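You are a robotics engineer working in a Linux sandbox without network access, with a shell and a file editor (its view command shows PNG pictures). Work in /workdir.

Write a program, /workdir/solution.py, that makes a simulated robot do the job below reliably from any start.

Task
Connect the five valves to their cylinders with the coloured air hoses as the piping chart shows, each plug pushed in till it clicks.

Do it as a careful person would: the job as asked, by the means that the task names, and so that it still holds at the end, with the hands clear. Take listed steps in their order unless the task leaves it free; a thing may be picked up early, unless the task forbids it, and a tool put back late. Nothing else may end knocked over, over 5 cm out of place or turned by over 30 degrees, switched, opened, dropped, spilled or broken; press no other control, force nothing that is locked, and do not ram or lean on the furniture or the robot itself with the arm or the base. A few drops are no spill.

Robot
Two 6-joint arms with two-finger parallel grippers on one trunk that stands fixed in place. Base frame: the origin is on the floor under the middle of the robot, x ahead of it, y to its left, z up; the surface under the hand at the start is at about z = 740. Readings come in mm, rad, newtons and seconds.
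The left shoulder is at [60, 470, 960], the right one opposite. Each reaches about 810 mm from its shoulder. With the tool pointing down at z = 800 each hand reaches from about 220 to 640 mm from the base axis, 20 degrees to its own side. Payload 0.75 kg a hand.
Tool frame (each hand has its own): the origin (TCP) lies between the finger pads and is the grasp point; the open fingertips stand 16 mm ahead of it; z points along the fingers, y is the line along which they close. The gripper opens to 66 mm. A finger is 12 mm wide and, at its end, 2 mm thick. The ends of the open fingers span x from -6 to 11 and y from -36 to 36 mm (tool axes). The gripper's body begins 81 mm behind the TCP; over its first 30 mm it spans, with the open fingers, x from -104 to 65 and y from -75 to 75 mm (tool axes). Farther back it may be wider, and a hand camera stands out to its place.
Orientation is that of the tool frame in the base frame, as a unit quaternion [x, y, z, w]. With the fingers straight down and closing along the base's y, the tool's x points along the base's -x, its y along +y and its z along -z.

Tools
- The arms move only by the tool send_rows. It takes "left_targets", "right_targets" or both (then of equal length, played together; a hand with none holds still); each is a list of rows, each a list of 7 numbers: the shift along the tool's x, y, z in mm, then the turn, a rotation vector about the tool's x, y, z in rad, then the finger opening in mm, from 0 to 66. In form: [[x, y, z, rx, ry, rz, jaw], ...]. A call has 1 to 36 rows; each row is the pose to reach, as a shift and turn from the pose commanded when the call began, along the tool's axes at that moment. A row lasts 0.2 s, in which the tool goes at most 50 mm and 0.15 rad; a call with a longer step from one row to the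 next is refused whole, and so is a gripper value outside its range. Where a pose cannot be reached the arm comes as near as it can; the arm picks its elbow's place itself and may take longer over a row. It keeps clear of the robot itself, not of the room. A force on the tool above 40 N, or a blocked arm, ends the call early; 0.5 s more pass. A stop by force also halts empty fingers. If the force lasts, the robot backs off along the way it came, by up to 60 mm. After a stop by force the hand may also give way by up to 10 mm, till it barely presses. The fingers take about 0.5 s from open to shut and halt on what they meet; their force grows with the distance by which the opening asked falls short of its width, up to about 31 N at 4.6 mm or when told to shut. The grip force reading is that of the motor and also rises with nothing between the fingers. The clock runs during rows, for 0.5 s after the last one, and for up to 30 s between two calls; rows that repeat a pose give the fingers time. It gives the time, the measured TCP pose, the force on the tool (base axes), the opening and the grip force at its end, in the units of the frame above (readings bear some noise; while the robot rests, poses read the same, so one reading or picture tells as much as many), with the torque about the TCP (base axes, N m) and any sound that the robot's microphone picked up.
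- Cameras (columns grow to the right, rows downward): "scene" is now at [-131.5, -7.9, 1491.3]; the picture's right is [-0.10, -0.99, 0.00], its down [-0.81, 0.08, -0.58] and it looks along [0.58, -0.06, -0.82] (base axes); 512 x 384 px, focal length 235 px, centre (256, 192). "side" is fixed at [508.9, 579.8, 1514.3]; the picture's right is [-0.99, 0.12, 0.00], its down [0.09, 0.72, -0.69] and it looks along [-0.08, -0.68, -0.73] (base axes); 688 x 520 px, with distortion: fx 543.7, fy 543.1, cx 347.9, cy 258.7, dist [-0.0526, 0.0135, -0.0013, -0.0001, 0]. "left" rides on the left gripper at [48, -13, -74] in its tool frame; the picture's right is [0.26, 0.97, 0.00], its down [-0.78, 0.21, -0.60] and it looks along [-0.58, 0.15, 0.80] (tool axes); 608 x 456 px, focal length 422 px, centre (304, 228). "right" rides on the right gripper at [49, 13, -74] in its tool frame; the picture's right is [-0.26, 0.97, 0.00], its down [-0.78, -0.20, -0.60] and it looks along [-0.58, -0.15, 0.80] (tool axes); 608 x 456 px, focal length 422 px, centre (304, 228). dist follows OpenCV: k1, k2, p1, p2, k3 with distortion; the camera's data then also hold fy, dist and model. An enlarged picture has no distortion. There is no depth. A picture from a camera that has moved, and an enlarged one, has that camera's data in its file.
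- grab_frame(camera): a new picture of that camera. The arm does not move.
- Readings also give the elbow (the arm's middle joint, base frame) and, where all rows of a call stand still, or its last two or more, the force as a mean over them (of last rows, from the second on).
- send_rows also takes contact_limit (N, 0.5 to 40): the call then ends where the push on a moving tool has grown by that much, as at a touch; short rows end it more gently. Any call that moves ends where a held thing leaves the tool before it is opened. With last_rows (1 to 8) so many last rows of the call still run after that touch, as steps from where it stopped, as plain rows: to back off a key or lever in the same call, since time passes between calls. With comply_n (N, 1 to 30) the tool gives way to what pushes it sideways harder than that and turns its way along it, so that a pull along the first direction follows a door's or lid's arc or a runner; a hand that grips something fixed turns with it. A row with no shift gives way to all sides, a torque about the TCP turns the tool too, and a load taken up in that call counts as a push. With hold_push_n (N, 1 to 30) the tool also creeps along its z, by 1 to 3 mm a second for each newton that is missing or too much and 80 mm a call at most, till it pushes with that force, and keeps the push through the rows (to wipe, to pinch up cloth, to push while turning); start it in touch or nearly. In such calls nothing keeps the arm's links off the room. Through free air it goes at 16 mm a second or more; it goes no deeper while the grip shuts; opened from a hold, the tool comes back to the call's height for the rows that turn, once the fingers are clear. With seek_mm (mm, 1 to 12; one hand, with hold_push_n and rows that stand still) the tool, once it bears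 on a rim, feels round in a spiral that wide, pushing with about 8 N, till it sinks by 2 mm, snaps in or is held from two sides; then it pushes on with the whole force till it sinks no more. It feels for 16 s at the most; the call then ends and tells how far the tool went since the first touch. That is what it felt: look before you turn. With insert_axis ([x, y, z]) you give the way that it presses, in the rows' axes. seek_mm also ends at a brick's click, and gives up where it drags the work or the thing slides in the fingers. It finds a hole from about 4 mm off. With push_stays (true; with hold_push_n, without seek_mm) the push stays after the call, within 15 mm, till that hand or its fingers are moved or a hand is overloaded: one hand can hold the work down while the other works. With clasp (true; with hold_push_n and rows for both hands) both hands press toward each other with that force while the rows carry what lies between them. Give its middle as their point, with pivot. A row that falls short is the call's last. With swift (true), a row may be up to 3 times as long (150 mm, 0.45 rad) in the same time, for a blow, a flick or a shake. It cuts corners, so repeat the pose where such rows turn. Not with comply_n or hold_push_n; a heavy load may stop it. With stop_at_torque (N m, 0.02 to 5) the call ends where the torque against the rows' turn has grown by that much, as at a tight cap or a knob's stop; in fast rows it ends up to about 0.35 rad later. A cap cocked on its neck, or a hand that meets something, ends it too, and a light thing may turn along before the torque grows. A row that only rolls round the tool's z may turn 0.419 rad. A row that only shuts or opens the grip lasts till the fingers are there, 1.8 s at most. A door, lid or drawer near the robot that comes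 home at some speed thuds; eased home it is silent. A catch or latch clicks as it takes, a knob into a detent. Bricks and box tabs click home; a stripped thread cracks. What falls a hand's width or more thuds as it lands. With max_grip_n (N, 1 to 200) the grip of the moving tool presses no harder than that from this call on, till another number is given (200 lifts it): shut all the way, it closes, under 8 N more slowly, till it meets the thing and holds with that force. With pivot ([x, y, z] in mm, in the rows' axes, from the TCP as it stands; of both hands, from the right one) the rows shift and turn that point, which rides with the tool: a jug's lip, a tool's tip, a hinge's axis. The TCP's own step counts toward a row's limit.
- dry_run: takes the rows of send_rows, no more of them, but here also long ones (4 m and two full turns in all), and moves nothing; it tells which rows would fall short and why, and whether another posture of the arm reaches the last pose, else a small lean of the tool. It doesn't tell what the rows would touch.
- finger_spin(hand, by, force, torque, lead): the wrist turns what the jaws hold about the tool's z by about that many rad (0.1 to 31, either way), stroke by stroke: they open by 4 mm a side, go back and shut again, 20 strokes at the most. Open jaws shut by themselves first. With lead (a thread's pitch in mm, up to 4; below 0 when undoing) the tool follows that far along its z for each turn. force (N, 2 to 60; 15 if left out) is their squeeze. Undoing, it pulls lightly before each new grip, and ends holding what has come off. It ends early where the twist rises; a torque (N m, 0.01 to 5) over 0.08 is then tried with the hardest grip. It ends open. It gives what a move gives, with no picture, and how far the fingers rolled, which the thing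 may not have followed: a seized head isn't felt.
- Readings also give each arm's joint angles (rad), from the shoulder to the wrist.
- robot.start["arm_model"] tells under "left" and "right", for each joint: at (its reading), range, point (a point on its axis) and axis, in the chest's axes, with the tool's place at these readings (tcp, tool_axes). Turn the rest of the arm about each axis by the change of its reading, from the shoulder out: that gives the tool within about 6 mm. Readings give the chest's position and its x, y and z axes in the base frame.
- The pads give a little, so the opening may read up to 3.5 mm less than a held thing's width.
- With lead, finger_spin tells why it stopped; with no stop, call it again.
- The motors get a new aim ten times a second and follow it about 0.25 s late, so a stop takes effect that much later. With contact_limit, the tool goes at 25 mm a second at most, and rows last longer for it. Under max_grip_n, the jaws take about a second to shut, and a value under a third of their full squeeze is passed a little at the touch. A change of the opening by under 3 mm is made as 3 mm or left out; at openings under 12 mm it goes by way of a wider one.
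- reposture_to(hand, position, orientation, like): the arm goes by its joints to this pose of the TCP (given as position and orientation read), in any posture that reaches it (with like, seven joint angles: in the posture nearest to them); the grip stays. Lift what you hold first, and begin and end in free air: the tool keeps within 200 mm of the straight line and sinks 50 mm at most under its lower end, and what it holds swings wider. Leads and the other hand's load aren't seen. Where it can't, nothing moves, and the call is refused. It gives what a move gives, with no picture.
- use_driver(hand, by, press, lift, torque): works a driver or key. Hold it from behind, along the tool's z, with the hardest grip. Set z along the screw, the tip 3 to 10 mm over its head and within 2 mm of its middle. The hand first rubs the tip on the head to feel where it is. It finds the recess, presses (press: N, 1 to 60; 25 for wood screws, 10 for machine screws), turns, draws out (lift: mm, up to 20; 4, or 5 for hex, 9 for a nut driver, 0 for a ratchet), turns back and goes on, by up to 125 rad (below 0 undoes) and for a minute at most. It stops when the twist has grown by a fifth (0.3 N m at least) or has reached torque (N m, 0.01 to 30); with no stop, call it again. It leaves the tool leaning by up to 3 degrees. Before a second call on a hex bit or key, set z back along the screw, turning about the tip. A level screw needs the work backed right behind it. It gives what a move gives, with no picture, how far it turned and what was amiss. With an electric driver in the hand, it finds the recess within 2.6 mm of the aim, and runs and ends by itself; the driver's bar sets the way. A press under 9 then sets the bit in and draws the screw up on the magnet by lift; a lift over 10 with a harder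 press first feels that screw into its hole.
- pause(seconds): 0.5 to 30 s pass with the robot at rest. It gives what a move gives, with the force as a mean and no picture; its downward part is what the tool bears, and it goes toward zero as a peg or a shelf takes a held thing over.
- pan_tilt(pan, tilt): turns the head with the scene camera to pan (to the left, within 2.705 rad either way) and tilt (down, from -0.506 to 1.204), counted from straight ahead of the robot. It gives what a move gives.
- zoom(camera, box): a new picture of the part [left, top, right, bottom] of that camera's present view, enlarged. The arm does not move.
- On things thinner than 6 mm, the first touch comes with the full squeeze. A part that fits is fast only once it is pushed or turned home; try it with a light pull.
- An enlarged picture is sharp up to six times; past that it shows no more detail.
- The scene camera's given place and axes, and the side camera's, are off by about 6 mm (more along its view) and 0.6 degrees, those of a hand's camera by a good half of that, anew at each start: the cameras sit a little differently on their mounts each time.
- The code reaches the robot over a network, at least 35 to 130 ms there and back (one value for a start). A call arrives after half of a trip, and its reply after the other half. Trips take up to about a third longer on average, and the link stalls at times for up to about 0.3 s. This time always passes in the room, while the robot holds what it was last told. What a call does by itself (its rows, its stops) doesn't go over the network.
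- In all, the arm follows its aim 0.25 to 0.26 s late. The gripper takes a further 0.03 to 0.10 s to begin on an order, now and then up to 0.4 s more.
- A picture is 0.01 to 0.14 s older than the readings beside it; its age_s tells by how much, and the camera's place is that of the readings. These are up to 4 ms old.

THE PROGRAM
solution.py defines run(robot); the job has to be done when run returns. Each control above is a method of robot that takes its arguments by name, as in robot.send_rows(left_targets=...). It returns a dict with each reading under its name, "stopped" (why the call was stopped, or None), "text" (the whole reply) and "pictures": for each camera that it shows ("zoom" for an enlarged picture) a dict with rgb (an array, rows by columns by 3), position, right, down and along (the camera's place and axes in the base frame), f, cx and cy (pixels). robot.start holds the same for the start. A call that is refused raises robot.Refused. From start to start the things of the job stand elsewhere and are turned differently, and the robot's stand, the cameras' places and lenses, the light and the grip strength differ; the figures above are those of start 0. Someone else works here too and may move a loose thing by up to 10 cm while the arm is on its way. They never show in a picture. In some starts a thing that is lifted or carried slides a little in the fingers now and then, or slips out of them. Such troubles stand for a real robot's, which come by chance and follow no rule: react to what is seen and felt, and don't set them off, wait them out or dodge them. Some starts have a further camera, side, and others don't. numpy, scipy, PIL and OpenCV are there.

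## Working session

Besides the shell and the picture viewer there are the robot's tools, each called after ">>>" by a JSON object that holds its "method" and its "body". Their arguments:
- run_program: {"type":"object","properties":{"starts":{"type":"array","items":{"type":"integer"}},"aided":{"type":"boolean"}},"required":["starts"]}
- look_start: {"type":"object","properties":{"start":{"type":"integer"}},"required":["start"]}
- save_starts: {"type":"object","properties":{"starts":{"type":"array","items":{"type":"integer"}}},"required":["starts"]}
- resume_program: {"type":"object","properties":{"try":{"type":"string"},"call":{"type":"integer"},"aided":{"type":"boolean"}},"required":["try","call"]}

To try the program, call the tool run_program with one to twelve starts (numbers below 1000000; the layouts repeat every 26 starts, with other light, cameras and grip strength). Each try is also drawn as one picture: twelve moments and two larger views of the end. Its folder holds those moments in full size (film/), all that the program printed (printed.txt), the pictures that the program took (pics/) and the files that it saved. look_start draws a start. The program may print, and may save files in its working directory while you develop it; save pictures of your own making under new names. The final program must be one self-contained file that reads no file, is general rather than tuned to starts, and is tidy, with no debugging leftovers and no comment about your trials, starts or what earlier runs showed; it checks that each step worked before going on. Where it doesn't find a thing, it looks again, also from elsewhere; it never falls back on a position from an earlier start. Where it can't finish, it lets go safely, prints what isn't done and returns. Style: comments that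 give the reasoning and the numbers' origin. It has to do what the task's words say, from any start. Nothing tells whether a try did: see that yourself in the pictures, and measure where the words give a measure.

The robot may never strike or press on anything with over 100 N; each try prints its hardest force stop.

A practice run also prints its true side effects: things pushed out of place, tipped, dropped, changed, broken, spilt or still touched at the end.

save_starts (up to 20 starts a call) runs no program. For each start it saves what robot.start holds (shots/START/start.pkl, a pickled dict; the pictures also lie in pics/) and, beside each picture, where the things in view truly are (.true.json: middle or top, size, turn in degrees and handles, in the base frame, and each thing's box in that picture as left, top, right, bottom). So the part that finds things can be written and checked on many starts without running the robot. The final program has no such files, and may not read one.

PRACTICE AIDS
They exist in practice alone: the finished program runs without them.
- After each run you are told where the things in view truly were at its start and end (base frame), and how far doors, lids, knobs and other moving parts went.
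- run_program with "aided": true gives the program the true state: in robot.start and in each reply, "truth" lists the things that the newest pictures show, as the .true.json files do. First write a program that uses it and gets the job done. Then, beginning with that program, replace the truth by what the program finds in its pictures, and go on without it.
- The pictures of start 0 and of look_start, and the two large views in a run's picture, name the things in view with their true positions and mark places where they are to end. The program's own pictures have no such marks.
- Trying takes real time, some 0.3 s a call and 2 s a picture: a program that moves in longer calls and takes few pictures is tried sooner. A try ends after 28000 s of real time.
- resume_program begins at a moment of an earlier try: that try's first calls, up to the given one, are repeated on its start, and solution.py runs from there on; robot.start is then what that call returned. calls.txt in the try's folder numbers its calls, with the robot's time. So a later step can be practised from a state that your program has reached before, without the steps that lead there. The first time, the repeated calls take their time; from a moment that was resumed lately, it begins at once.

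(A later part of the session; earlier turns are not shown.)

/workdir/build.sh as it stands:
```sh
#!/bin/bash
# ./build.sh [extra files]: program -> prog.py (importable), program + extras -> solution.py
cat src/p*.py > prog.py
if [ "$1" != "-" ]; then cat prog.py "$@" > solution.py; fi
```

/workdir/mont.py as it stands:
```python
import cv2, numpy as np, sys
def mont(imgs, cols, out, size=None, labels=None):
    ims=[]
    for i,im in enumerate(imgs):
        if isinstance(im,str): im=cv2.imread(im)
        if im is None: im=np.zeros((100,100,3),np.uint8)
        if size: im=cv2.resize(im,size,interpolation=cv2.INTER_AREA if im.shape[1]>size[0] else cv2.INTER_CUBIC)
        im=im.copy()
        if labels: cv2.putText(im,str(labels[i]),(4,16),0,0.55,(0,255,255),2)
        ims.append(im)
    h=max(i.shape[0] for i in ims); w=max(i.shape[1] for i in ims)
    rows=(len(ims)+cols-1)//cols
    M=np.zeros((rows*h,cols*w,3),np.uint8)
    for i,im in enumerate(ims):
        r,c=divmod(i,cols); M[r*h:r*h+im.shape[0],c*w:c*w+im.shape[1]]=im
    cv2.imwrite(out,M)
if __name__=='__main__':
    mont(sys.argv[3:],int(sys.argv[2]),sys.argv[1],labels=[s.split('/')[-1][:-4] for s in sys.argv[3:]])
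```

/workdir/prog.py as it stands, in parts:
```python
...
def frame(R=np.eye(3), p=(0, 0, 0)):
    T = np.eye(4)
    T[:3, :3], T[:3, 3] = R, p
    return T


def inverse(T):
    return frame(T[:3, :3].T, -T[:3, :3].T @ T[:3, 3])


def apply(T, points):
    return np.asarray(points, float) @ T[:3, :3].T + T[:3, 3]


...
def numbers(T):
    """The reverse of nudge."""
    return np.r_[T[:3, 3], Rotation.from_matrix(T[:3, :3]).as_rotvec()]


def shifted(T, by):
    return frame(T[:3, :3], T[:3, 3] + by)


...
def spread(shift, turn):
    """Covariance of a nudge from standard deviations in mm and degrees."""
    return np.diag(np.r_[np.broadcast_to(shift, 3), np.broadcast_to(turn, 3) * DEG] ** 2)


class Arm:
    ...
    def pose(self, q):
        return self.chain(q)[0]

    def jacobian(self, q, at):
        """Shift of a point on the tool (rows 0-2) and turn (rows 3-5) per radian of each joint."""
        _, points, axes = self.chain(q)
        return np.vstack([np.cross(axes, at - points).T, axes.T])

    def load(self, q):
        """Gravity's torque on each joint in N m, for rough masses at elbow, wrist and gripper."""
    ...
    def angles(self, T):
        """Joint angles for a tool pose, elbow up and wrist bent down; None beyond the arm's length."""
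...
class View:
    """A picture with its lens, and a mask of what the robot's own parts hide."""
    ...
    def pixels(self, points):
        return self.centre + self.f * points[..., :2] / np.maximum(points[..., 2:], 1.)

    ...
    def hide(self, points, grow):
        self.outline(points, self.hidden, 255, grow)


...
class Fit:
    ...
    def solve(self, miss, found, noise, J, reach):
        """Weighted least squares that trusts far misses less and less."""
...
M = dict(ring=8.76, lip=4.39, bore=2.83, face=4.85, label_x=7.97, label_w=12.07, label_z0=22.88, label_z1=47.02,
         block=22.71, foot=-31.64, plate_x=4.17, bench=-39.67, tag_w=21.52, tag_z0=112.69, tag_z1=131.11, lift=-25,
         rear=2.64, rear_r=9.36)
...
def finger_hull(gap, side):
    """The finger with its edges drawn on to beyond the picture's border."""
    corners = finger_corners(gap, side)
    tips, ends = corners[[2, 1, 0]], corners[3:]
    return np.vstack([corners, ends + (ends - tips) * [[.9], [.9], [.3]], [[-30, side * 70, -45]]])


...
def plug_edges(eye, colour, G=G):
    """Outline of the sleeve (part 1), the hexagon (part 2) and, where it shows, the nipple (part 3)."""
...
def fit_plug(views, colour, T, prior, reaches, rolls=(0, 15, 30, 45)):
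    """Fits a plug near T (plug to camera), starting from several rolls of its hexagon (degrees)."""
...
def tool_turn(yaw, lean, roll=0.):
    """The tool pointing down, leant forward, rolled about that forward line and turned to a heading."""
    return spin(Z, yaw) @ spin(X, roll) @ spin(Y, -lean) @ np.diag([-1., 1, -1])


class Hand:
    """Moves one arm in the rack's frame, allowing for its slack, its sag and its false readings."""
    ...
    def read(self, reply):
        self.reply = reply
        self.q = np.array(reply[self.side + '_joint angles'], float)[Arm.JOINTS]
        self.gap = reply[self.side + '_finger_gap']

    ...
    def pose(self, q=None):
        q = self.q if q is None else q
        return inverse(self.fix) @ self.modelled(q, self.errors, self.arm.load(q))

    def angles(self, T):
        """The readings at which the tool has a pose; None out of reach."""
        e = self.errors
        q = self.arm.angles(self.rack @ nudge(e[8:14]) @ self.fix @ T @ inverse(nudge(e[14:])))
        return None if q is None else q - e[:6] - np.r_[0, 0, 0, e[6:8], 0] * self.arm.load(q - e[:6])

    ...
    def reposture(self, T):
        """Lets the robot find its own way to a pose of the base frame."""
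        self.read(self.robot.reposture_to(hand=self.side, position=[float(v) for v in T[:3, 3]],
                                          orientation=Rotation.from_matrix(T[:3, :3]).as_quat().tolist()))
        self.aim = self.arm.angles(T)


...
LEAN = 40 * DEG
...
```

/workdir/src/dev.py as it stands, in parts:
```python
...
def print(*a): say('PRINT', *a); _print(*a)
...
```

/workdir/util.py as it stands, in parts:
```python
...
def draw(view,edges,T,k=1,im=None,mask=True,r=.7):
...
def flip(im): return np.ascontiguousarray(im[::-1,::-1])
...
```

View /workdir/v/a.png

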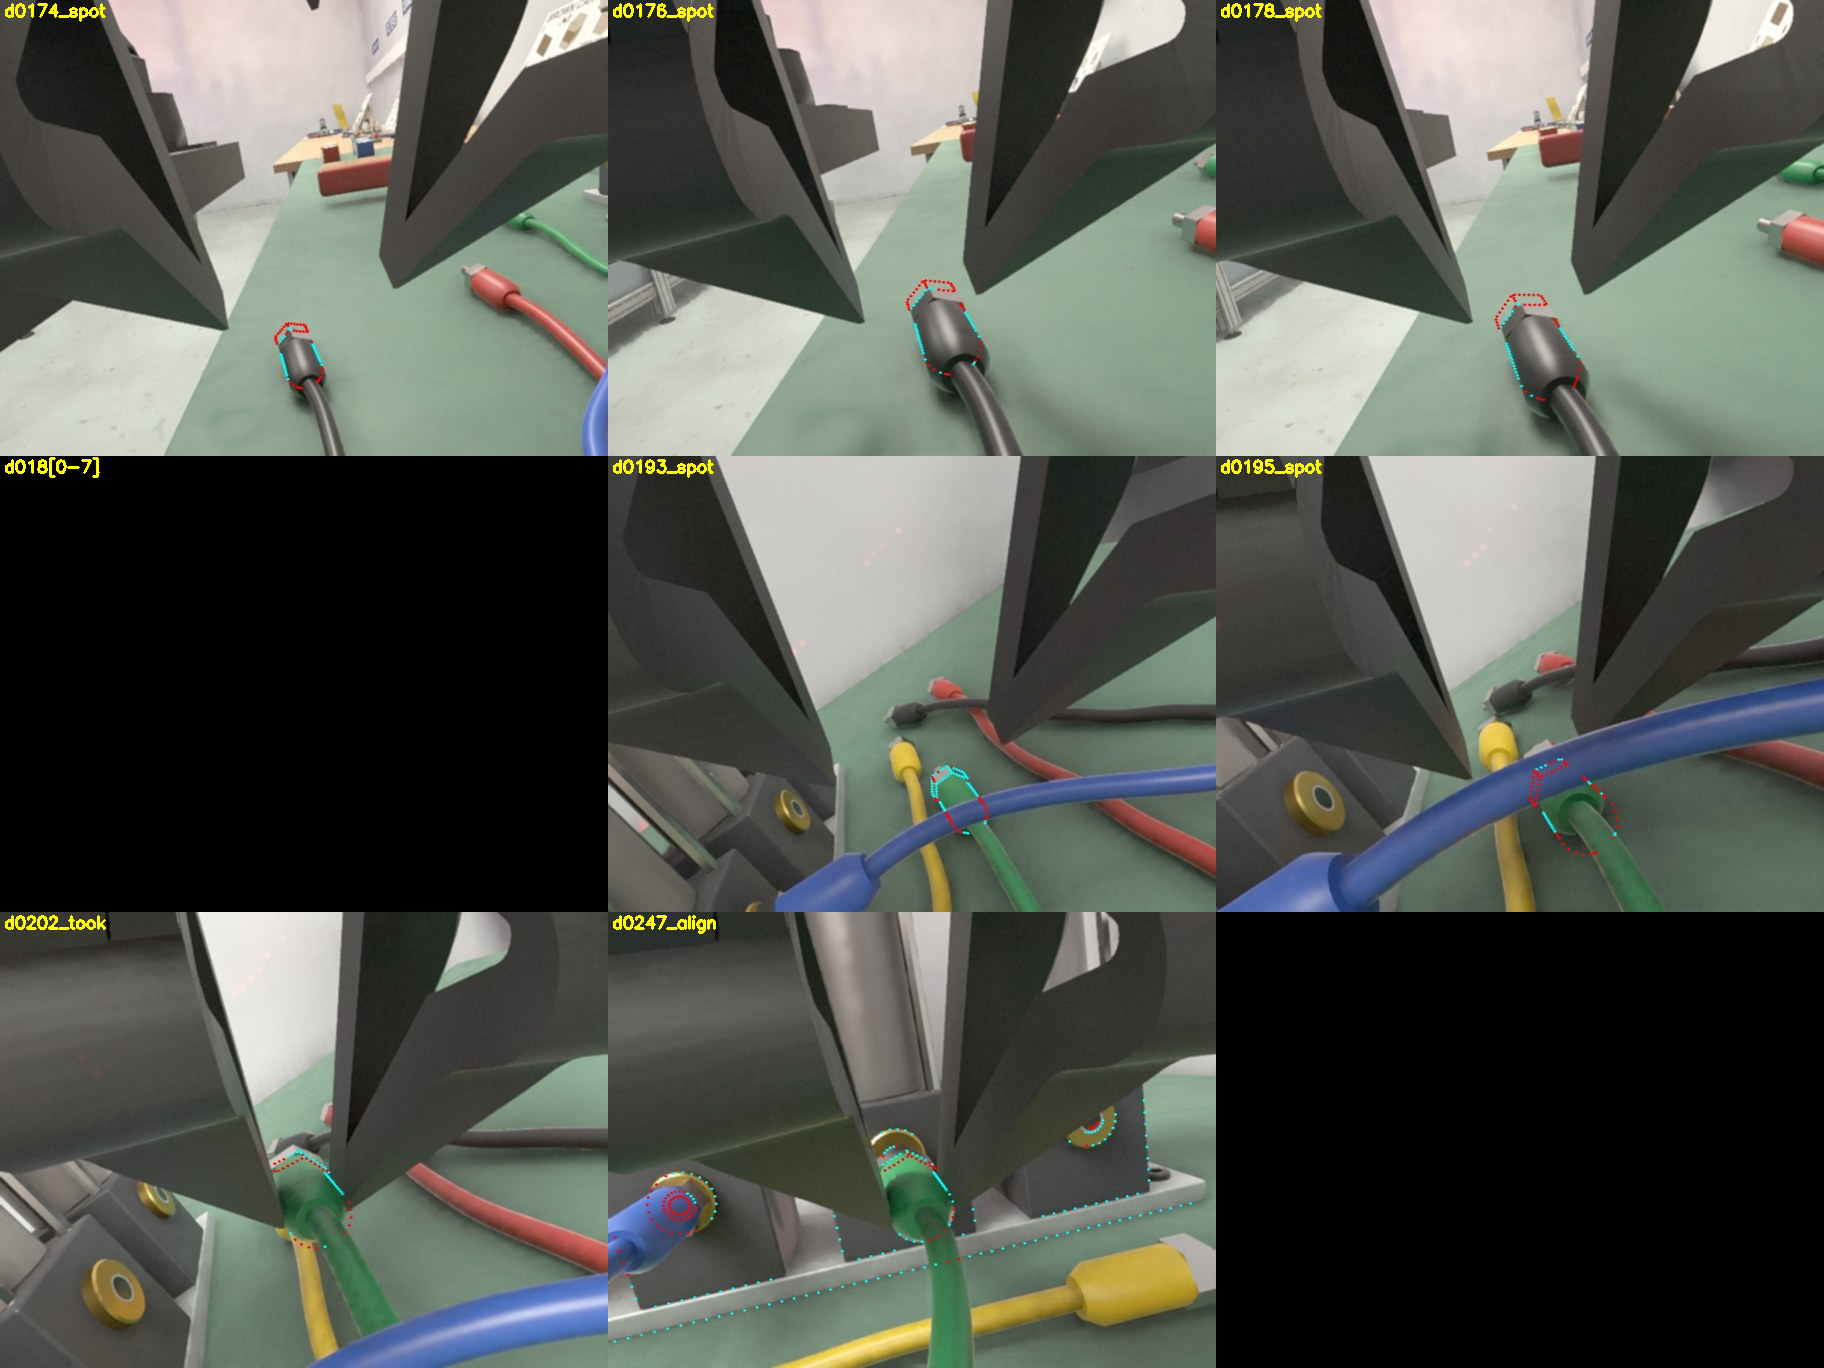

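```bash
cd /workdir && cat > t8.py <<'E'
from util import *
import sys
L=pickle.load(open(sys.argv[1]+'/log.pkl','rb'))['log'];M=[l for l in L if l['kind']=='move']
np.set_printoptions(precision=1)
for a,b in zip(M,M[1:]):
    if int(sys.argv[2])<=b['n']<=int(sys.argv[3]): print(b['n'],'q',np.round(b['q'],2).tolist(),'dq',(b['q']-a['q'])*1e3,'daim',(b['aim']-a['aim'])*1e3,'lag',(b['aim']-b['q'])*1e3)
E
python3 t8.py runs/019_start0 46 78; python3 t8.py runs/019_start0 103 122
```

```text
46 q [0.81, 0.58, 1.89, -1.4, 0.51, 1.93] dq [-25.  16. -45.  38.  -9. -64.] daim [-23.9  13.1 -35.7  23.5 -14.  -52.9] lag [ -3.3  -8.3  -5.5 -17.2  -5.3  13.3]
47 q [0.79, 0.59, 1.87, -1.4, 0.5, 1.9] dq [-19.   8. -23.   5. -10. -28.] daim [-15.7  12.9 -28.6  20.5  -5.7 -37.1] lag [  0.   -3.4 -11.1  -1.7  -1.    4.2]
48 q [0.78, 0.61, 1.84, -1.38, 0.5, 1.87] dq [-11.  16. -26.  19.  -4. -30.] daim [-11.8  10.3 -22.8  17.2  -4.  -29.8] lag [-0.8 -9.1 -7.8 -3.5 -1.   4.4]
50 q [0.76, 0.62, 1.82, -1.37, 0.49, 1.84] dq [-14.  11. -21.   9.  -5. -28.] daim [ -9.9   9.7 -18.3  -6.5   0.4 -12.4] lag [  3.3 -10.4  -5.2 -19.    4.5  20. ]
51 q [0.76, 0.63, 1.81, -1.39, 0.49, 1.86] dq [  0.   8. -16. -14.   0.  16.] daim [ -7.3   6.8 -15.1  12.1   3.2 -14.3] lag [ -4.  -11.5  -4.3   7.1   7.6 -10.3]
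53 q [0.76, 0.64, 1.8, -1.39, 0.49, 1.86] dq [-7.  9. -8.  0.  2.  0.] daim [ -3.    6.6 -11.2   6.    0.7  -7.3] lag [ -0.1 -13.9  -7.4  13.1   6.4 -17.6]
54 q [0.75, 0.64, 1.78, -1.36, 0.5, 1.82] dq [ -3.   0. -14.  30.   3. -37.] daim [ -4.  -17.1  -8.6   7.   -1.2 -11.3] lag [ -1.  -30.9  -2.   -9.9   2.2   8.1]
55 q [0.75, 0.64, 1.78, -1.34, 0.5, 1.81] dq [  0.   0.  -4.  14.   2. -16.] daim [ -7.4   5.2  -7.9   6.   -0.8 -13.6] lag [ -8.5 -25.7  -5.9 -17.9  -0.6  10.5]
56 q [0.75, 0.64, 1.78, -1.34, 0.5, 1.8] dq [ 0.  0. -2.  2.  0. -1.] daim [-7.4  2.6 -7.9  1.9 -0.7 -8.3] lag [-15.9 -23.1 -11.8 -18.   -1.3   3.2]
57 q [0.75, 0.64, 1.78, -1.34, 0.5, 1.8] dq [ 0.  0.  0.  3.  0. -7.] daim [-7.4  2.7 -7.9  1.9 -0.7 -8.4] lag [-23.3 -20.4 -19.8 -19.1  -2.1   1.8]
59 q [0.76, 0.63, 1.8, -1.36, 0.5, 1.84] dq [  9.  -5.  20. -23.   5.  38.] daim [ 37.2 -19.5  45.8  -8.9   9.8  38.4] lag [  4.9 -34.9   6.   -5.    2.7   2.3]
60 q [0.79, 0.61, 1.85, -1.41, 0.51, 1.91] dq [ 24. -21.  54. -47.   9.  70.] daim [ 20.1 -17.1  50.9 -51.9   3.4  76.3] lag [  1.  -31.    2.9  -9.9  -2.9   8.5]
61 q [0.78, 0.61, 1.85, -1.4, 0.51, 1.9] dq [-2. -2. -5.  2. -5. -4.] daim [ -6.6   2.9 -18.5   4.9  -8.1  -8.5] lag [ -3.6 -26.2 -10.5  -7.1  -6.    4.1]
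63 q [0.77, 0.61, 1.83, -1.39, 0.5, 1.88] dq [-15.   0. -13.  16. -12. -26.] daim [-12.2  28.8 -18.9  20.   -4.2 -29.7] lag [ -0.8   2.6 -16.5  -3.1   1.8   0.4]
64 q [0.76, 0.62, 1.82, -1.38, 0.5, 1.86] dq [ -7.  16. -19.   5.   0. -12.] daim [ -7.3   6.8 -15.1  11.9   4.5 -19.8] lag [ -1.1  -6.6 -12.5   3.8   6.3  -7.4]
66 q [0.76, 0.63, 1.81, -1.39, 0.5, 1.86] dq [-6.  5. -7. -2.  0. -7.] daim [ -4.7   4.9 -10.8   7.8   0.  -13.4] lag [  0.2  -6.7 -16.3  13.6   6.3 -13.8]
67 q [0.76, 0.64, 1.79, -1.35, 0.5, 1.83] dq [ -1.   5. -17.  32.   0. -30.] daim [ -4.    3.9  -8.5   6.9  -1.2 -11.2] lag [ -2.8  -7.9  -7.9 -11.5   5.2   5. ]
68 q [0.75, 0.64, 1.78, -1.34, 0.5, 1.8] dq [ -4.   6. -13.  10.   3. -22.] daim [-3.2  3.1 -6.9 -1.7 -0.9 -3.5] lag [ -2.  -10.8  -1.7 -23.2   1.3  23.5]
69 q [0.75, 0.64, 1.78, -1.36, 0.5, 1.82] dq [ -3.   3.   0. -21.  -2.  14.] daim [ -7.    2.6  -8.   19.3  -0.7 -29. ] lag [ -6.  -11.1  -9.7  17.1   2.5 -19.5]
70 q [0.75, 0.65, 1.77, -1.35, 0.5, 1.8] dq [ -2.   2.  -6.  12.   2. -14.] daim [-7.4  2.6 -8.   2.1 -0.8 -8.3] lag [-11.4 -10.5 -11.7   7.2  -0.3 -13.8]
71 q [0.74, 0.65, 1.77, -1.34, 0.5, 1.79] dq [ -2.   2.  -6.  13.   0. -16.] daim [-6.7  2.  -6.6  1.  -0.5 -6.6] lag [-16.1 -10.5 -12.3  -4.8  -0.7  -4.4]
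73 q [0.74, 0.65, 1.76, -1.34, 0.5, 1.78] dq [ -5.   5.  -8.   3.  -3. -12.] daim [-3.2  3.2 -6.9  5.1 -1.2 -8.5] lag [-14.3 -12.3 -11.2  -2.7   1.1  -0.9]
74 q [0.74, 0.65, 1.75, -1.33, 0.5, 1.77] dq [ 0.  1. -4.  7.  0. -4.] daim [-3.1  3.2 -6.9  5.2 -1.2 -8.6] lag [-17.4 -10.  -14.1  -4.5  -0.1  -5.5]
75 q [0.74, 0.66, 1.75, -1.34, 0.5, 1.78] dq [ 0.  2. -3. -7.  3.  7.] daim [-13.4  -0.8  -5.3  -7.6   1.1  -2. ] lag [-30.8 -12.8 -16.4  -5.1  -2.  -14.5]
76 q [0.74, 0.66, 1.75, -1.33, 0.5, 1.78] dq [-2.  2. -4.  4.  0. -2.] daim [-3.1  3.2 -7.   5.2 -1.2 -8.6] lag [-31.9 -11.6 -19.3  -3.9  -3.2 -21. ]
77 q [0.74, 0.66, 1.74, -1.33, 0.5, 1.77] dq [ 0.  3. -3.  7.  2. -6.] daim [-3.1  3.3 -7.   5.3 -1.1 -8.6] lag [-35.  -11.3 -23.3  -5.6  -6.3 -23.6]
78 q [0.73, 0.67, 1.74, -1.34, 0.5, 1.76] dq [ -5.   6.  -9. -11.  -5.  -9.] daim [-12.6  -1.6  -3.5  -9.    1.4   0.3] lag [-42.6 -18.9 -17.8  -3.6   0.1 -14.4]
103 q [1.02, 0.92, 1.22, -1.01, 0.61, 1.79] dq [-19.  19. -35.  29.  -7. -49.] daim [-20.6  17.5 -31.   20.9 -16.  -40.4] lag [  0.6 -12.1  -8.9  -7.2  -5.7   4.5]
104 q [1.01, 0.94, 1.19, -0.98, 0.61, 1.75] dq [-14.  15. -34.  26.   0. -40.] daim [-14.3  15.8 -33.5  24.4   1.2 -38.4] lag [  0.3 -11.3  -8.4  -8.9  -4.5   6.2]
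105 q [1.0, 0.95, 1.16, -0.96, 0.61, 1.72] dq [-11.  14. -28.  21.   0. -32.] daim [-10.9  12.9 -27.3  19.7   1.6 -30.5] lag [  0.4 -12.4  -7.7 -10.1  -2.8   7.6]
107 q [0.99, 0.96, 1.13, -0.95, 0.61, 1.7] dq [ -7.  16. -32.   9.   7. -14.] daim [ -9.8  13.6 -26.9  16.    8.3 -27.4] lag [ -2.3 -14.8  -2.5  -3.1  -1.5  -5.8]
108 q [0.98, 0.97, 1.11, -0.93, 0.61, 1.67] dq [ -9.   7. -15.  21.  -4. -33.] daim [ -6.8   8.9 -18.9  13.5  -4.9 -20.3] lag [ -0.2 -12.9  -6.4 -10.6  -2.4   6.9]
110 q [0.98, 0.98, 1.1, -0.95, 0.61, 1.68] dq [ -1.   9. -11. -16.   4.   7.] daim [ -4.4   8.9 -18.5   0.9  11.5 -13.3] lag [ -3.6 -13.  -13.9   6.3   5.1 -13.4]
111 q [0.98, 0.98, 1.09, -0.93, 0.62, 1.66] dq [ -7.   3. -12.  16.   3. -12.] daim [ -3.7   5.2 -11.   15.9   1.4 -11.5] lag [ -0.3 -10.8 -12.9   6.1   3.5 -12.9]
112 q [0.97, 0.99, 1.07, -0.91, 0.62, 1.64] dq [ -2.   9. -18.  21.   5. -30.] daim [-3.   4.2 -8.9  6.2  1.2 -9.2] lag [ -1.3 -15.6  -3.8  -8.7  -0.3   7.9]
113 q [0.97, 1.0, 1.07, -0.9, 0.62, 1.62] dq [ -5.   2.  -7.   9.   2. -19.] daim [-10.2   3.8  -9.5   3.6   0.9 -14. ] lag [ -6.4 -13.8  -6.3 -14.1  -1.4  12.9]
114 q [0.97, 1.0, 1.06, -0.9, 0.63, 1.6] dq [ -2.   5.  -8.   7.   4. -12.] daim [-10.1   3.9  -9.6   2.1   1.   -8.9] lag [-14.6 -14.9  -7.9 -19.   -4.4  16. ]
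115 q [0.97, 1.0, 1.06, -0.9, 0.63, 1.6] dq [ 0.  2. -2. -2.  0. -2.] daim [-9.3  2.7 -7.2  0.4  0.8 -6.4] lag [-23.8 -14.2 -13.1 -16.6  -3.6  11.6]
117 q [0.97, 1.0, 1.05, -0.9, 0.63, 1.6] dq [ 0.  2. -7.  2.  0. -2.] daim [-3.   4.4 -9.   5.9  0.9 -9. ] lag [-26.8 -11.8 -15.1 -12.6  -2.7   4.6]
118 q [0.96, 1.01, 1.04, -0.89, 0.63, 1.59] dq [ -5.   7. -12.   3.   3. -13.] daim [-22.6   0.6  -5.8  -9.2   0.9  -3.8] lag [-44.5 -18.2  -8.9 -24.9  -4.8  13.7]
119 q [0.96, 1.02, 1.03, -0.88, 0.64, 1.58] dq [  0.   5. -11.   7.   7.  -4.] daim [-3.   4.5 -9.3  6.   1.  -9.2] lag [-47.4 -18.8  -7.2 -25.9 -10.8   8.6]
120 q [0.96, 1.02, 1.03, -0.9, 0.63, 1.59] dq [  0.   0.   2. -10.  -3.  10.] daim [-22.5   0.4  -5.5  -9.7   0.8  -3.3] lag [-69.9 -18.4 -14.7 -25.5  -7.   -4.7]
121 q [0.96, 1.02, 1.03, -0.9, 0.63, 1.58] dq [  0.   2.  -2.   0.  -2. -15.] daim [-22.2   0.   -4.7 -10.    0.8  -2.6] lag [-92.1 -20.4 -17.4 -35.5  -4.2   7.6]
122 q [0.96, 1.02, 1.02, -0.91, 0.63, 1.57] dq [ -4.   5.  -7. -13.  -5.  -4.] daim [-21.6  -1.   -2.6 -11.3   0.6  -0.6] lag [-109.7  -26.4  -13.   -33.9    1.3   11. ]
```

```bash
cd /workdir && cat > e9.py <<'E'

import pickle
np.set_printoptions(precision=1, suppress=True, linewidth=220)
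def run(robot):
    h = Hand(robot, 'right'); out = []
    T0 = frame(tool_turn(0, LEAN), (470, -195, 800))
    h.reposture(frame(tool_turn(0, LEAN), (400, -195, 880)))
    def rows(r, tag):
        q0, p0 = h.q.copy(), np.array(h.reply['right_position'])
        h.read(robot.send_rows(right_targets=[[float(v) for v in x] + [14.] for x in r]))
        out.append('%s dq %s dp %s' % (tag, (h.q - q0) * 1e3, np.array(h.reply['right_position']) - p0))
    def go(aim, tag, n=1, hold=1):
        o = inverse(h.arm.pose(h.aim)); d = aim - h.aim
        rows([numbers(o @ h.arm.pose(h.aim + d * (i + 1) / n)) for i in range(n)] + [numbers(o @ h.arm.pose(aim))] * hold, '%s daim %s' % (tag, d * 1e3)); h.aim = aim
    def home():
        go(h.arm.angles(shifted(T0, -30 * X)), 'home', 8); go(h.arm.angles(T0), 'home', 3)
    home()
    for i in range(4): rows([np.zeros(6)] * 2, 'zero')
    for i in range(12):
        rows([np.r_[T0[:3, :3].T @ (2 * X), 0, 0, 0]] * 2, 'pure'); h.aim = h.arm.angles(shifted(h.arm.pose(h.aim), 2 * X))
    home()
    for i in range(12):
        J = h.arm.jacobian(h.aim, h.arm.pose(h.aim)[:3, 3]); go(h.aim + np.r_[np.linalg.solve(J[:3, :3], 2 * X), 0, 0, 0], 'three')
    home()
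    for i in range(12):
        J = h.arm.jacobian(h.aim, h.arm.pose(h.aim)[:3, 3]); go(h.aim + np.r_[np.linalg.solve(J[:3, :3], 2 * X), 0, 0, 0], 'slow', 5, 3)
    home()
    for i in range(20): go(h.aim + np.array([0, 0, 0, .003, 0, 0]) * (1 if i < 8 else -1), 'q4')
    for i in range(12): go(h.aim + np.array([.0015, 0, 0, 0, 0, 0]) * (1 if i < 6 else -1), 'q1')
    out.append(str({k: v for k, v in h.reply.items() if k not in ('pictures',)}))
    open('dev.txt', 'w').write('\n'.join(out))
E
./build.sh e9.py
```

```text
(no output)
```

>>> {"method": "run_program", "body": {"starts": [0], "aided": true}}

```text
start 0: the program ran to its end; ended at 102 s after 81 calls; force stops 0; side effects: none; picture: runs/020_start0/film.png
truly, at the start (base frame, mm): red air hose middle [429.0, -146.0, 745.0]; red hose plug middle [398.0, 78.0, 748.0], turned -173.0 degrees; red hose plug middle [460.0, -370.0, 748.0], turned -173.0 degrees; blue air hose middle [310.0, 13.0, 745.0]; blue hose plug middle [325.0, 239.0, 748.0], turned -5.0 degrees; blue hose plug middle [298.0, -213.0, 748.0], turned 176.0 degrees; yellow air hose middle [503.0, -91.0, 745.0]; yellow hose plug middle [508.0, 136.0, 748.0], turned 179.0 degrees; yellow hose plug middle [498.0, -317.0, 748.0], turned 178.0 degrees; black air hose middle [366.0, -151.0, 745.0]; black hose plug middle [327.0, 72.0, 748.0], turned -173.0 degrees; black hose plug middle [408.0, -373.0, 748.0], turned -171.0 degrees; green air hose middle [472.0, -29.0, 745.0]; green hose plug middle [460.0, 197.0, 748.0], turned -178.0 degrees; green hose plug middle [482.0, -255.0, 748.0], turned -178.0 degrees
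truly, at the end (base frame, mm): red air hose middle [429.0, -146.0, 745.0]; red hose plug middle [398.0, 78.0, 748.0], turned -173.0 degrees; red hose plug middle [460.0, -370.0, 748.0], turned -173.0 degrees; blue air hose middle [310.0, 13.0, 745.0]; blue hose plug middle [325.0, 239.0, 748.0], turned -5.0 degrees; blue hose plug middle [298.0, -213.0, 748.0], turned 176.0 degrees; yellow air hose middle [503.0, -91.0, 745.0]; yellow hose plug middle [508.0, 136.0, 748.0], turned 179.0 degrees; yellow hose plug middle [498.0, -317.0, 748.0], turned 178.0 degrees; black air hose middle [366.0, -151.0, 745.0]; black hose plug middle [327.0, 72.0, 748.0], turned -173.0 degrees; black hose plug middle [408.0, -373.0, 748.0], turned -171.0 degrees; green air hose middle [472.0, -29.0, 745.0]; green hose plug middle [460.0, 197.0, 748.0], turned -178.0 degrees; green hose plug middle [482.0, -255.0, 748.0], turned -178.0 degrees; piping chart middle [801.0, -96.0, 940.0], turned -104.0 degrees
```

```bash
cd /workdir && cat runs/020_start0/dev.txt | cut -c1-1500
```

```text
home daim [ -85.1  262.8  -75.2 -308.4 -121.2  288.6] dq [ -80.  265.  -62. -316. -128.  290.] dp [ 35.4  -1.5 -84.4]
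home daim [ -56.3   42.4  -89.    54.4  -22.2 -112.4] dq [ -58.   41.  -88.   56.  -21. -114.] dp [30.1 -0.3  0.5]
zero dq [ 0.  0. -1.  0.  0.  0.] dp [0.1 0.1 0. ]
zero dq [0. 0. 0. 0. 0. 0.] dp [0.2 0.2 0.1]
zero dq [ 0.  0.  0.  0. -1.  0.] dp [0.1 0.1 0. ]
zero dq [ 0.  0. -2.  0.  0.  0.] dp [0.1 0.1 0. ]
pure dq [-3.  1. -4.  5.  0. -9.] dp [ 1.8 -0.1  0.4]
pure dq [-2.  2. -5.  5. -2. -7.] dp [ 1.4 -0.1  0.1]
pure dq [-4.  5. -7.  2. -2. -8.] dp [ 2.   0.3 -0.7]
pure dq [-3.  4. -9.  7.  0. -9.] dp [ 2.1  0.  -0.5]
pure dq [-4.  3. -5.  4. -2. -7.] dp [ 1.9  0.3 -0.1]
pure dq [-3.  4. -7.  5. -1. -7.] dp [2.3 0.3 0.1]
pure dq [ -4.   3.  -7.   3.  -2. -10.] dp [2.  0.  0.2]
pure dq [ -3.   4.  -7.   9.   0. -11.] dp [ 2.2 -0.2  0. ]
pure dq [-2.  1. -5.  4.  0. -5.] dp [ 1.2  0.2 -0.1]
pure dq [-3.  6. -7.  5. -2. -9.] dp [ 2.5 -0.2 -0.2]
pure dq [-5.  3. -7.  5. -2. -9.] dp [ 1.9  0.1 -0.6]
pure dq [ 0.  4. -5.  2.  0. -5.] dp [ 1.3  0.3 -0.4]
home daim [  96.   -80.3  167.8 -114.2   34.6  214. ] dq [  89.  -60.  155. -108.   27.  206.] dp [-51.7  -1.4  -6.2]
home daim [ -56.3   42.4  -89.    54.4  -22.2 -112.4] dq [ -53.   20.  -73.   43.  -16. -101.] dp [28.2 -1.   7. ]
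three daim [-2.9  3.3 -5.7  0.   0.   0. ] dq [-2.  1. -7.  7.  0. -9.] dp [1.6 0.8 0.1]
three daim [-2.9  3.3 -5.8  0.   0.   0. ] dq [-1.  4. -5. -3.  0.  7.] dp [1.7 1.2 0.7]
three daim [-2.8  3.3 -5.8  0.   0.   0. ] dq [-2.  3. -9.  1.  0. -5.] dp [2.3 0.2 0.2]
three daim [-2.8  3.3 -5.8  0.   0.   0. ] dq [-4.  4. -5.  4.  0. -5.] dp [ 1.9 -0.2 -0.2]
three daim [-2.8  3.4 -5.8  0.   0.   0. ] dq [-1.  7. -7. -9.  0. 14.] dp [ 2.5  0.6 -0.9]
three daim [-2.8  3.4 -5.8  0.   0.   0. ] dq [-4.  1. -6.  4.  2. -6.] dp [2.  0.  0.8]
three daim [-2.8  3.4 -5.9  0.   0.   0. ] dq [-3.  2. -7.  3.  0. -7.] dp [ 2.  -0.4  0.1]
three daim [-2.8  3.4 -5.9  0.   0.   0. ] dq [-6.  4. -7.  9.  0. -5.] dp [ 2.4 -0.5  0.3]
three daim [-2.7  3.4 -5.9  0.   0.   0. ] dq [-3.  5. -5. -5. -2.  7.] dp [ 2.2 -0.5 -0.9]
three daim [-2.7  3.4 -5.9  0.   0.   0. ] dq [-2.  2.  0. -6. -2.  2.] dp [ 0.8 -0.1 -0.1]
three daim [-2.7  3.4 -6.   0.   0.   0. ] dq [ 0.  3. -7. -1.  0.  9.] dp [1.5 0.9 0. ]
three daim [-2.7  3.4 -6.   0.   0.   0. ] dq [-3.  2. -7.  0.  2. -6.] dp [2.1 0.3 0.7]
home daim [ 89.6 -83.  159.3 -54.4  22.2 112.4] dq [ 84. -54. 145. -60.  23. 119.] dp [-51.   -2.2  -8.5]
home daim [ -56.3   42.4  -89.    54.4  -22.2 -112.4] dq [ -51.   17.  -73.   49.  -16. -106.] dp [28.3 -0.4  7.9]
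slow daim [-2.9  3.3 -5.7  0.   0.   0. ] dq [ -4.   2.  -9.   7.   0. -11.] dp [2.  0.8 0. ]
slow daim [-2.9  3.3 -5.8  0.   0.   0. ] dq [-3.  2. -2.  4. -5. -2.] dp [1.3 0.  0.4]
slow daim [-2.8  3.3 -5.8  0.   0.   0. ] dq [ -2.   3. -10.   7.   0. -12.] dp [2.3 0.6 0.4]
slow daim [-2.8  3.3 -5.8  0.   0.   0. ] dq [ -2.   6.  -2. -14.   0.  23.] dp [ 1.7  0.1 -0.7]
slow daim [-2.8  3.4 -5.8  0.   0.   0. ] dq [-1.  5. -9.  3.  0. -7.] dp [ 1.8  1.  -0.3]
slow daim [-2.8  3.4 -5.8  0.   0.   0. ] dq [ -4.   0.  -7.  14.   0. -11.] dp [ 2.1 -0.6  0.4]
slow daim [-2.8  3.4 -5.9  0.   0.   0. ] dq [-5.  3. -7.  5.  0. -8.] dp [ 2.4 -0.1  0.4]
slow daim [-2.8  3.4 -5.9  0.   0.   0. ] dq [  0.   4.  -3. -12.   0.  12.] dp [ 1.3  0.7 -0.4]
slow daim [-2.7  3.4 -5.9  0.   0.   0. ] dq [-5.  3. -7.  5.  0. -9.] dp [ 2.7 -0.5  0.1]
slow daim [-2.7  3.4 -5.9  0.   0.   0. ] dq [  0.   7.  -5. -12.   0.  23.] dp [ 1.4  0.4 -1.5]
slow daim [-2.7  3.4 -6.   0.   0.   0. ] dq [-4.  2. -4.  0.  0. -5.] dp [ 1.9 -0.9  0. ]
slow daim [-2.7  3.4 -6.   0.   0.   0. ] dq [ -3.   2.  -8.   9.   0. -14.] dp [2.1 0.7 1. ]
home daim [ 89.6 -83.  159.3 -54.4  22.2 112.4] dq [ 82. -58. 144. -52.  21. 117.] dp [-50.8  -1.8  -6.8]
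home daim [ -56.3   42.4  -89.    54.4  -22.2 -112.4] dq [ -49.   16.  -73.   52.  -20. -112.] dp [27.3  0.5  7.5]
q4 daim [0. 0. 0. 3. 0. 0.] dq [0. 0. 0. 0. 0. 0.] dp [0.2 0.1 0. ]
q4 daim [0. 0. 0. 3. 0. 0.] dq [0. 2. 0. 0. 0. 0.] dp [ 0.   0.1 -0.4]
q4 daim [0. 0. 0. 3. 0. 0.] dq [ 0.  1. -2.  2.  0.  3.] dp [-0.2 -0.3 -0.9]
q4 daim [0. 0. 0. 3. 0. 0.] dq [-2.  0.  0.  0.  0.  0.] dp [0.2 0.1 0.1]
q4 daim [0. 0. 0. 3. 0. 0.] dq [ 0.  2. -1.  0.  0.  9.] dp [ 0.1  0.1 -0.3]
q4 daim [0. 0. 0. 3. 0. 0.] dq [ 0.  0.  0. -2.  0.  0.] dp [0. 0. 0.]
q4 daim [0. 0. 0. 3. 0. 0.] dq [0. 0. 0. 0. 0. 9.] dp [0. 0. 0.]
q4 daim [0. 0. 0. 3. 0. 0.] dq [  0.   0.   0.  33.   0. -30.] dp [-2.2 -0.7 -1.8]
q4 daim [ 0.  0.  0. -3.  0.  0.] dq [ 0.  0. -2.  2.  0. -3.] dp [0.3 0.4 0.3]
q4 daim [ 0.  0.  0. -3.  0.  0.] dq [0. 0. 0. 0. 0. 0.] dp [0.2 0.1 0.1]
q4 daim [ 0.  0.  0. -3.  0.  0.] dq [  0.   0.   0. -21.  -1.  12.] dp [1.7 0.3 0.9]
q4 daim [ 0.  0.  0. -3.  0.  0.] dq [0. 0. 0. 0. 0. 2.] dp [0.1 0.  0. ]
q4 daim [ 0.  0.  0. -3.  0.  0.] dq [  0.   2.   0. -14.   0.   5.] dp [0.9 0.3 0.9]
q4 daim [ 0.  0.  0. -3.  0.  0.] dq [ 0.  0.  0. -2.  0.  0.] dp [0.  0.1 0. ]
q4 daim [ 0.  0.  0. -3.  0.  0.] dq [ 0.  0. -2.  0.  0.  0.] dp [0.1 0.  0. ]
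q4 daim [ 0.  0.  0. -3.  0.  0.] dq [0. 0. 0. 0. 0. 0.] dp [0.  0.1 0. ]
q4 daim [ 0.  0.  0. -3.  0.  0.] dq [  0.   0.   0. -15.   0.   9.] dp [1.1 0.7 0.6]
q4 daim [ 0.  0.  0. -3.  0.  0.] dq [0. 0. 0. 0. 0. 0.] dp [ 0.  -0.1  0. ]
q4 daim [ 0.  0.  0. -3.  0.  0.] dq [0. 0. 0. 0. 0. 0.] dp [ 0.   0.  -0.1]
q4 daim [ 0.  0.  0. -3.  0.  0.] dq [0. 0. 0. 0. 0. 0.] dp [-0.2  0.2 -0.1]
q1 daim [1.5 0.  0.  0.  0.  0. ] dq [ 0.  0.  0.  0.  0. -4.] dp [ 0.   0.  -0.1]
q1 daim [1.5 0.  0.  0.  0.  0. ] dq [ 0.  0.  0.  3. -2. -5.] dp [-0.2 -0.2 -0.1]
q1 daim [1.5 0.  0.  0.  0.  0. ] dq [  4.   0.   0. -14.   0.  10.] dp [0.  1.9 0.6]
q1 daim [1.5 0.  0.  0.  0.  0. ] dq [ 0.  0.  0. -2.  2.  2.] dp [-0.1  0.1  0. ]
q1 daim [1.5 0.  0.  0.  0.  0. ] dq [0. 0. 2. 0. 0. 0.] dp [ 0.  -0.1 -0.1]
q1 daim [1.5 0.  0.  0.  0.  0. ] dq [1. 0. 0. 0. 0. 0.] dp [-0.3  0.2 -0.1]
q1 daim [-1.5  0.   0.   0.   0.   0. ] dq [ 0.  2.  0.  2.  0. -3.] dp [-0.2  0.1 -0.1]
q1 daim [-1.5  0.   0.   0.   0.   0. ] dq [ 0.  0.  0.  9.  0. -7.] dp [-0.7 -0.5 -0.6]
q1 daim [-1.5  0.   0.   0.   0.   0. ] dq [0. 0. 0. 0. 0. 0.] dp [0.  0.1 0. ]
q1 daim [-1.5  0.   0.   0.   0.   0. ] dq [0. 0. 0. 0. 0. 0.] dp [ 0.1 -0.1  0.1]
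q1 daim [-1.5  0.   0.   0.   0.   0. ] dq [0. 0. 0. 0. 0. 0.] dp [ 0.   0.  -0.1]
q1 daim [-1.5  0.   0.   0.   0.   0. ] dq [0. 0. 0. 0. 0. 0.] dp [0. 0. 0.]
{'stopped': None, 'text': "time_s: 102.0\nleft_position: [271.8, 97.8, 1084.3]\nleft_orientation: [0.002, 1.0, 0.005, -0.006]\nleft_wrist_force: [0.4, 0.7, -0.3]\nleft_ft_torque: [-0.03, 0.0, -0.04]\nleft_finger_gap: 66.0\nleft_gripper_force: 0.1\nleft_joint angles: [1.051, 0.262, 0.0, 1.141, 0.005, 1.752, 1.049]\nleft_elbow: [126.9, 353.1, 1234.1]\nright_position: [465.8, -196.3, 792.8]\nright_orientation: [-0.009, 0.941, -0.005, 0.338]\nright_wrist_force: [-1.0, -0.2, 1.0]\nright_ft_torque: [0.01, 0.02, -0.11]\nright_finger_gap: 13.8\nright_gripper_force: 0.1\nright_joint angles: [0.778, 0.552, 0.0, 1.934, -1.321, 0.482, 1.922]\nright_elbow: [207.9, -323.9, 1184.0]\nright joints allow a turn about the tool's z of: [1.047, -4.887]\nchest position: [0.0, 0.1, 960.0]\nchest axes: [[1.0, 0.0, 0.0], [0.0, 1.0, 0.0], [0.0, 0.0, 1.0]]\nhead pan, tilt: [-0.105, 0.953]", 'time_s': 102.0, 'left_position': [271.8, 97.8, 1084.3], 'left_orientation': [0.002, 1.0, 0.005, -0.006], 'left_wrist_force': [0.4, 0.7, -0.3], 'left_ft_torque': [-0.03, 0.0, -0.04], 'left_finger_gap': 66.0, 'left_gripper_force': 0.1, 'left_joint angles': [1.051, 0.262, 0.0, 1.141, 0.005, 1.752, 1.049], 'left_elbow': [126.9, 353.1, 1234.1], 'right_position': [465.8, -196.3, 792.8], 'right_orientation': [-0.009, 0.941, -0.005, 0.338], 'right_wrist_force': [-1.0, -0.2, 1.0], 'right_ft_torque': [0.01, 0.02, -0.11], 'right_finger_gap': 13.8, 'right_gripper_force': 0.1, 'right_joint angles': [0.778, 0.552, 0.0, 1.934, -1
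```

```bash
cd /workdir
cat > t9.py <<'E'
from util import *
import sys,json,os
def loadpic(run,n):
    p=glob.glob(f'{run}/pics/{n:03d}_*.png')[0];j=json.load(open(p[:-4]+'.json'));j['rgb']=cv2.imread(p)[...,::-1];return View(j),p.split('_')[-1][:-4]
def cases(run):
    D=pickle.load(open(run+'/log.pkl','rb'));gap={};out={}
    for l in D['log']:
        if l['kind']=='move': gap[l['side']]=l['gap']
        if l['kind']=='plugfit' and l['n'] not in out:
            v,side=loadpic(run,l['n']);h=[h for h in D['hands'] if h['side']==side][0];held=gap[side]<18
            for s in ([1 if side=='right' else -1] if held else (-1,1)): v.hide(apply(h['mount'],finger_hull(gap[side],s)),2 if held else 4)
            out[l['n']]=dict(l,view=v,held=held,mount=h['mount'],side=side,gap=gap[side])
    return out
def crop(view,colour,T,k=2,txt='',half=75):
    im=draw(view,lambda e:plug_edges(e,colour),T,k,mask=False,r=1.);c=(view.pixels(apply(T,[-5,0,0]))*k).astype(int)
    im=flip(cv2.getRectSubPix(im,(2*half*k,2*half*k),(float(c[0]),float(c[1]))));cv2.putText(im,txt,(3,292),0,.5,(255,255,255),1);return im
if __name__=='__main__':
    C=cases(sys.argv[1]);ims=[]
    for n in map(int,sys.argv[2:]):
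        c=C[n];t=time.time()
        prior=spread([2.5,.7,2],[15,4,2]) if c['held'] else spread([4,3,4],[15,4,8])
        fits=[fit_plug([c['view']],c['colour'],c['T']@frame(p=a*X),prior,[8,5,3,2,2]) for a in range(-12,13,3)]
        f=max(fits,key=lambda f:f.share);d=numbers(inverse(c['T'])@f.pose)
        print(n,c['colour'],np.array([f.share for f in fits]),'old %.2f'%c['share'],d[:3],'%.1fs'%(time.time()-t))
        ims.append(crop(c['view'],c['colour'],f.pose,txt='%d %.2f'%(n,f.share)))
    mont(ims,6,'v/a.png')
E
python3 t9.py runs/019_start0 33 35 42 133 135 142 152 174 176 178 185 193 195 202 205 212 247 98
```

```text
Traceback (most recent call last):
  File "/workdir/t9.py", line 18, in <module>
    C=cases(sys.argv[1]);ims=[]
  File "/workdir/t9.py", line 10, in cases
    v,side=loadpic(run,l['n']);h=[h for h in D['hands'] if h['side']==side][0];held=gap[side]<18
                                 ~~~~~~~~~~~~~~~~~~~~~~~~~~~~~~~~~~~~~~~~~~^^^
IndexError: list index out of range
```

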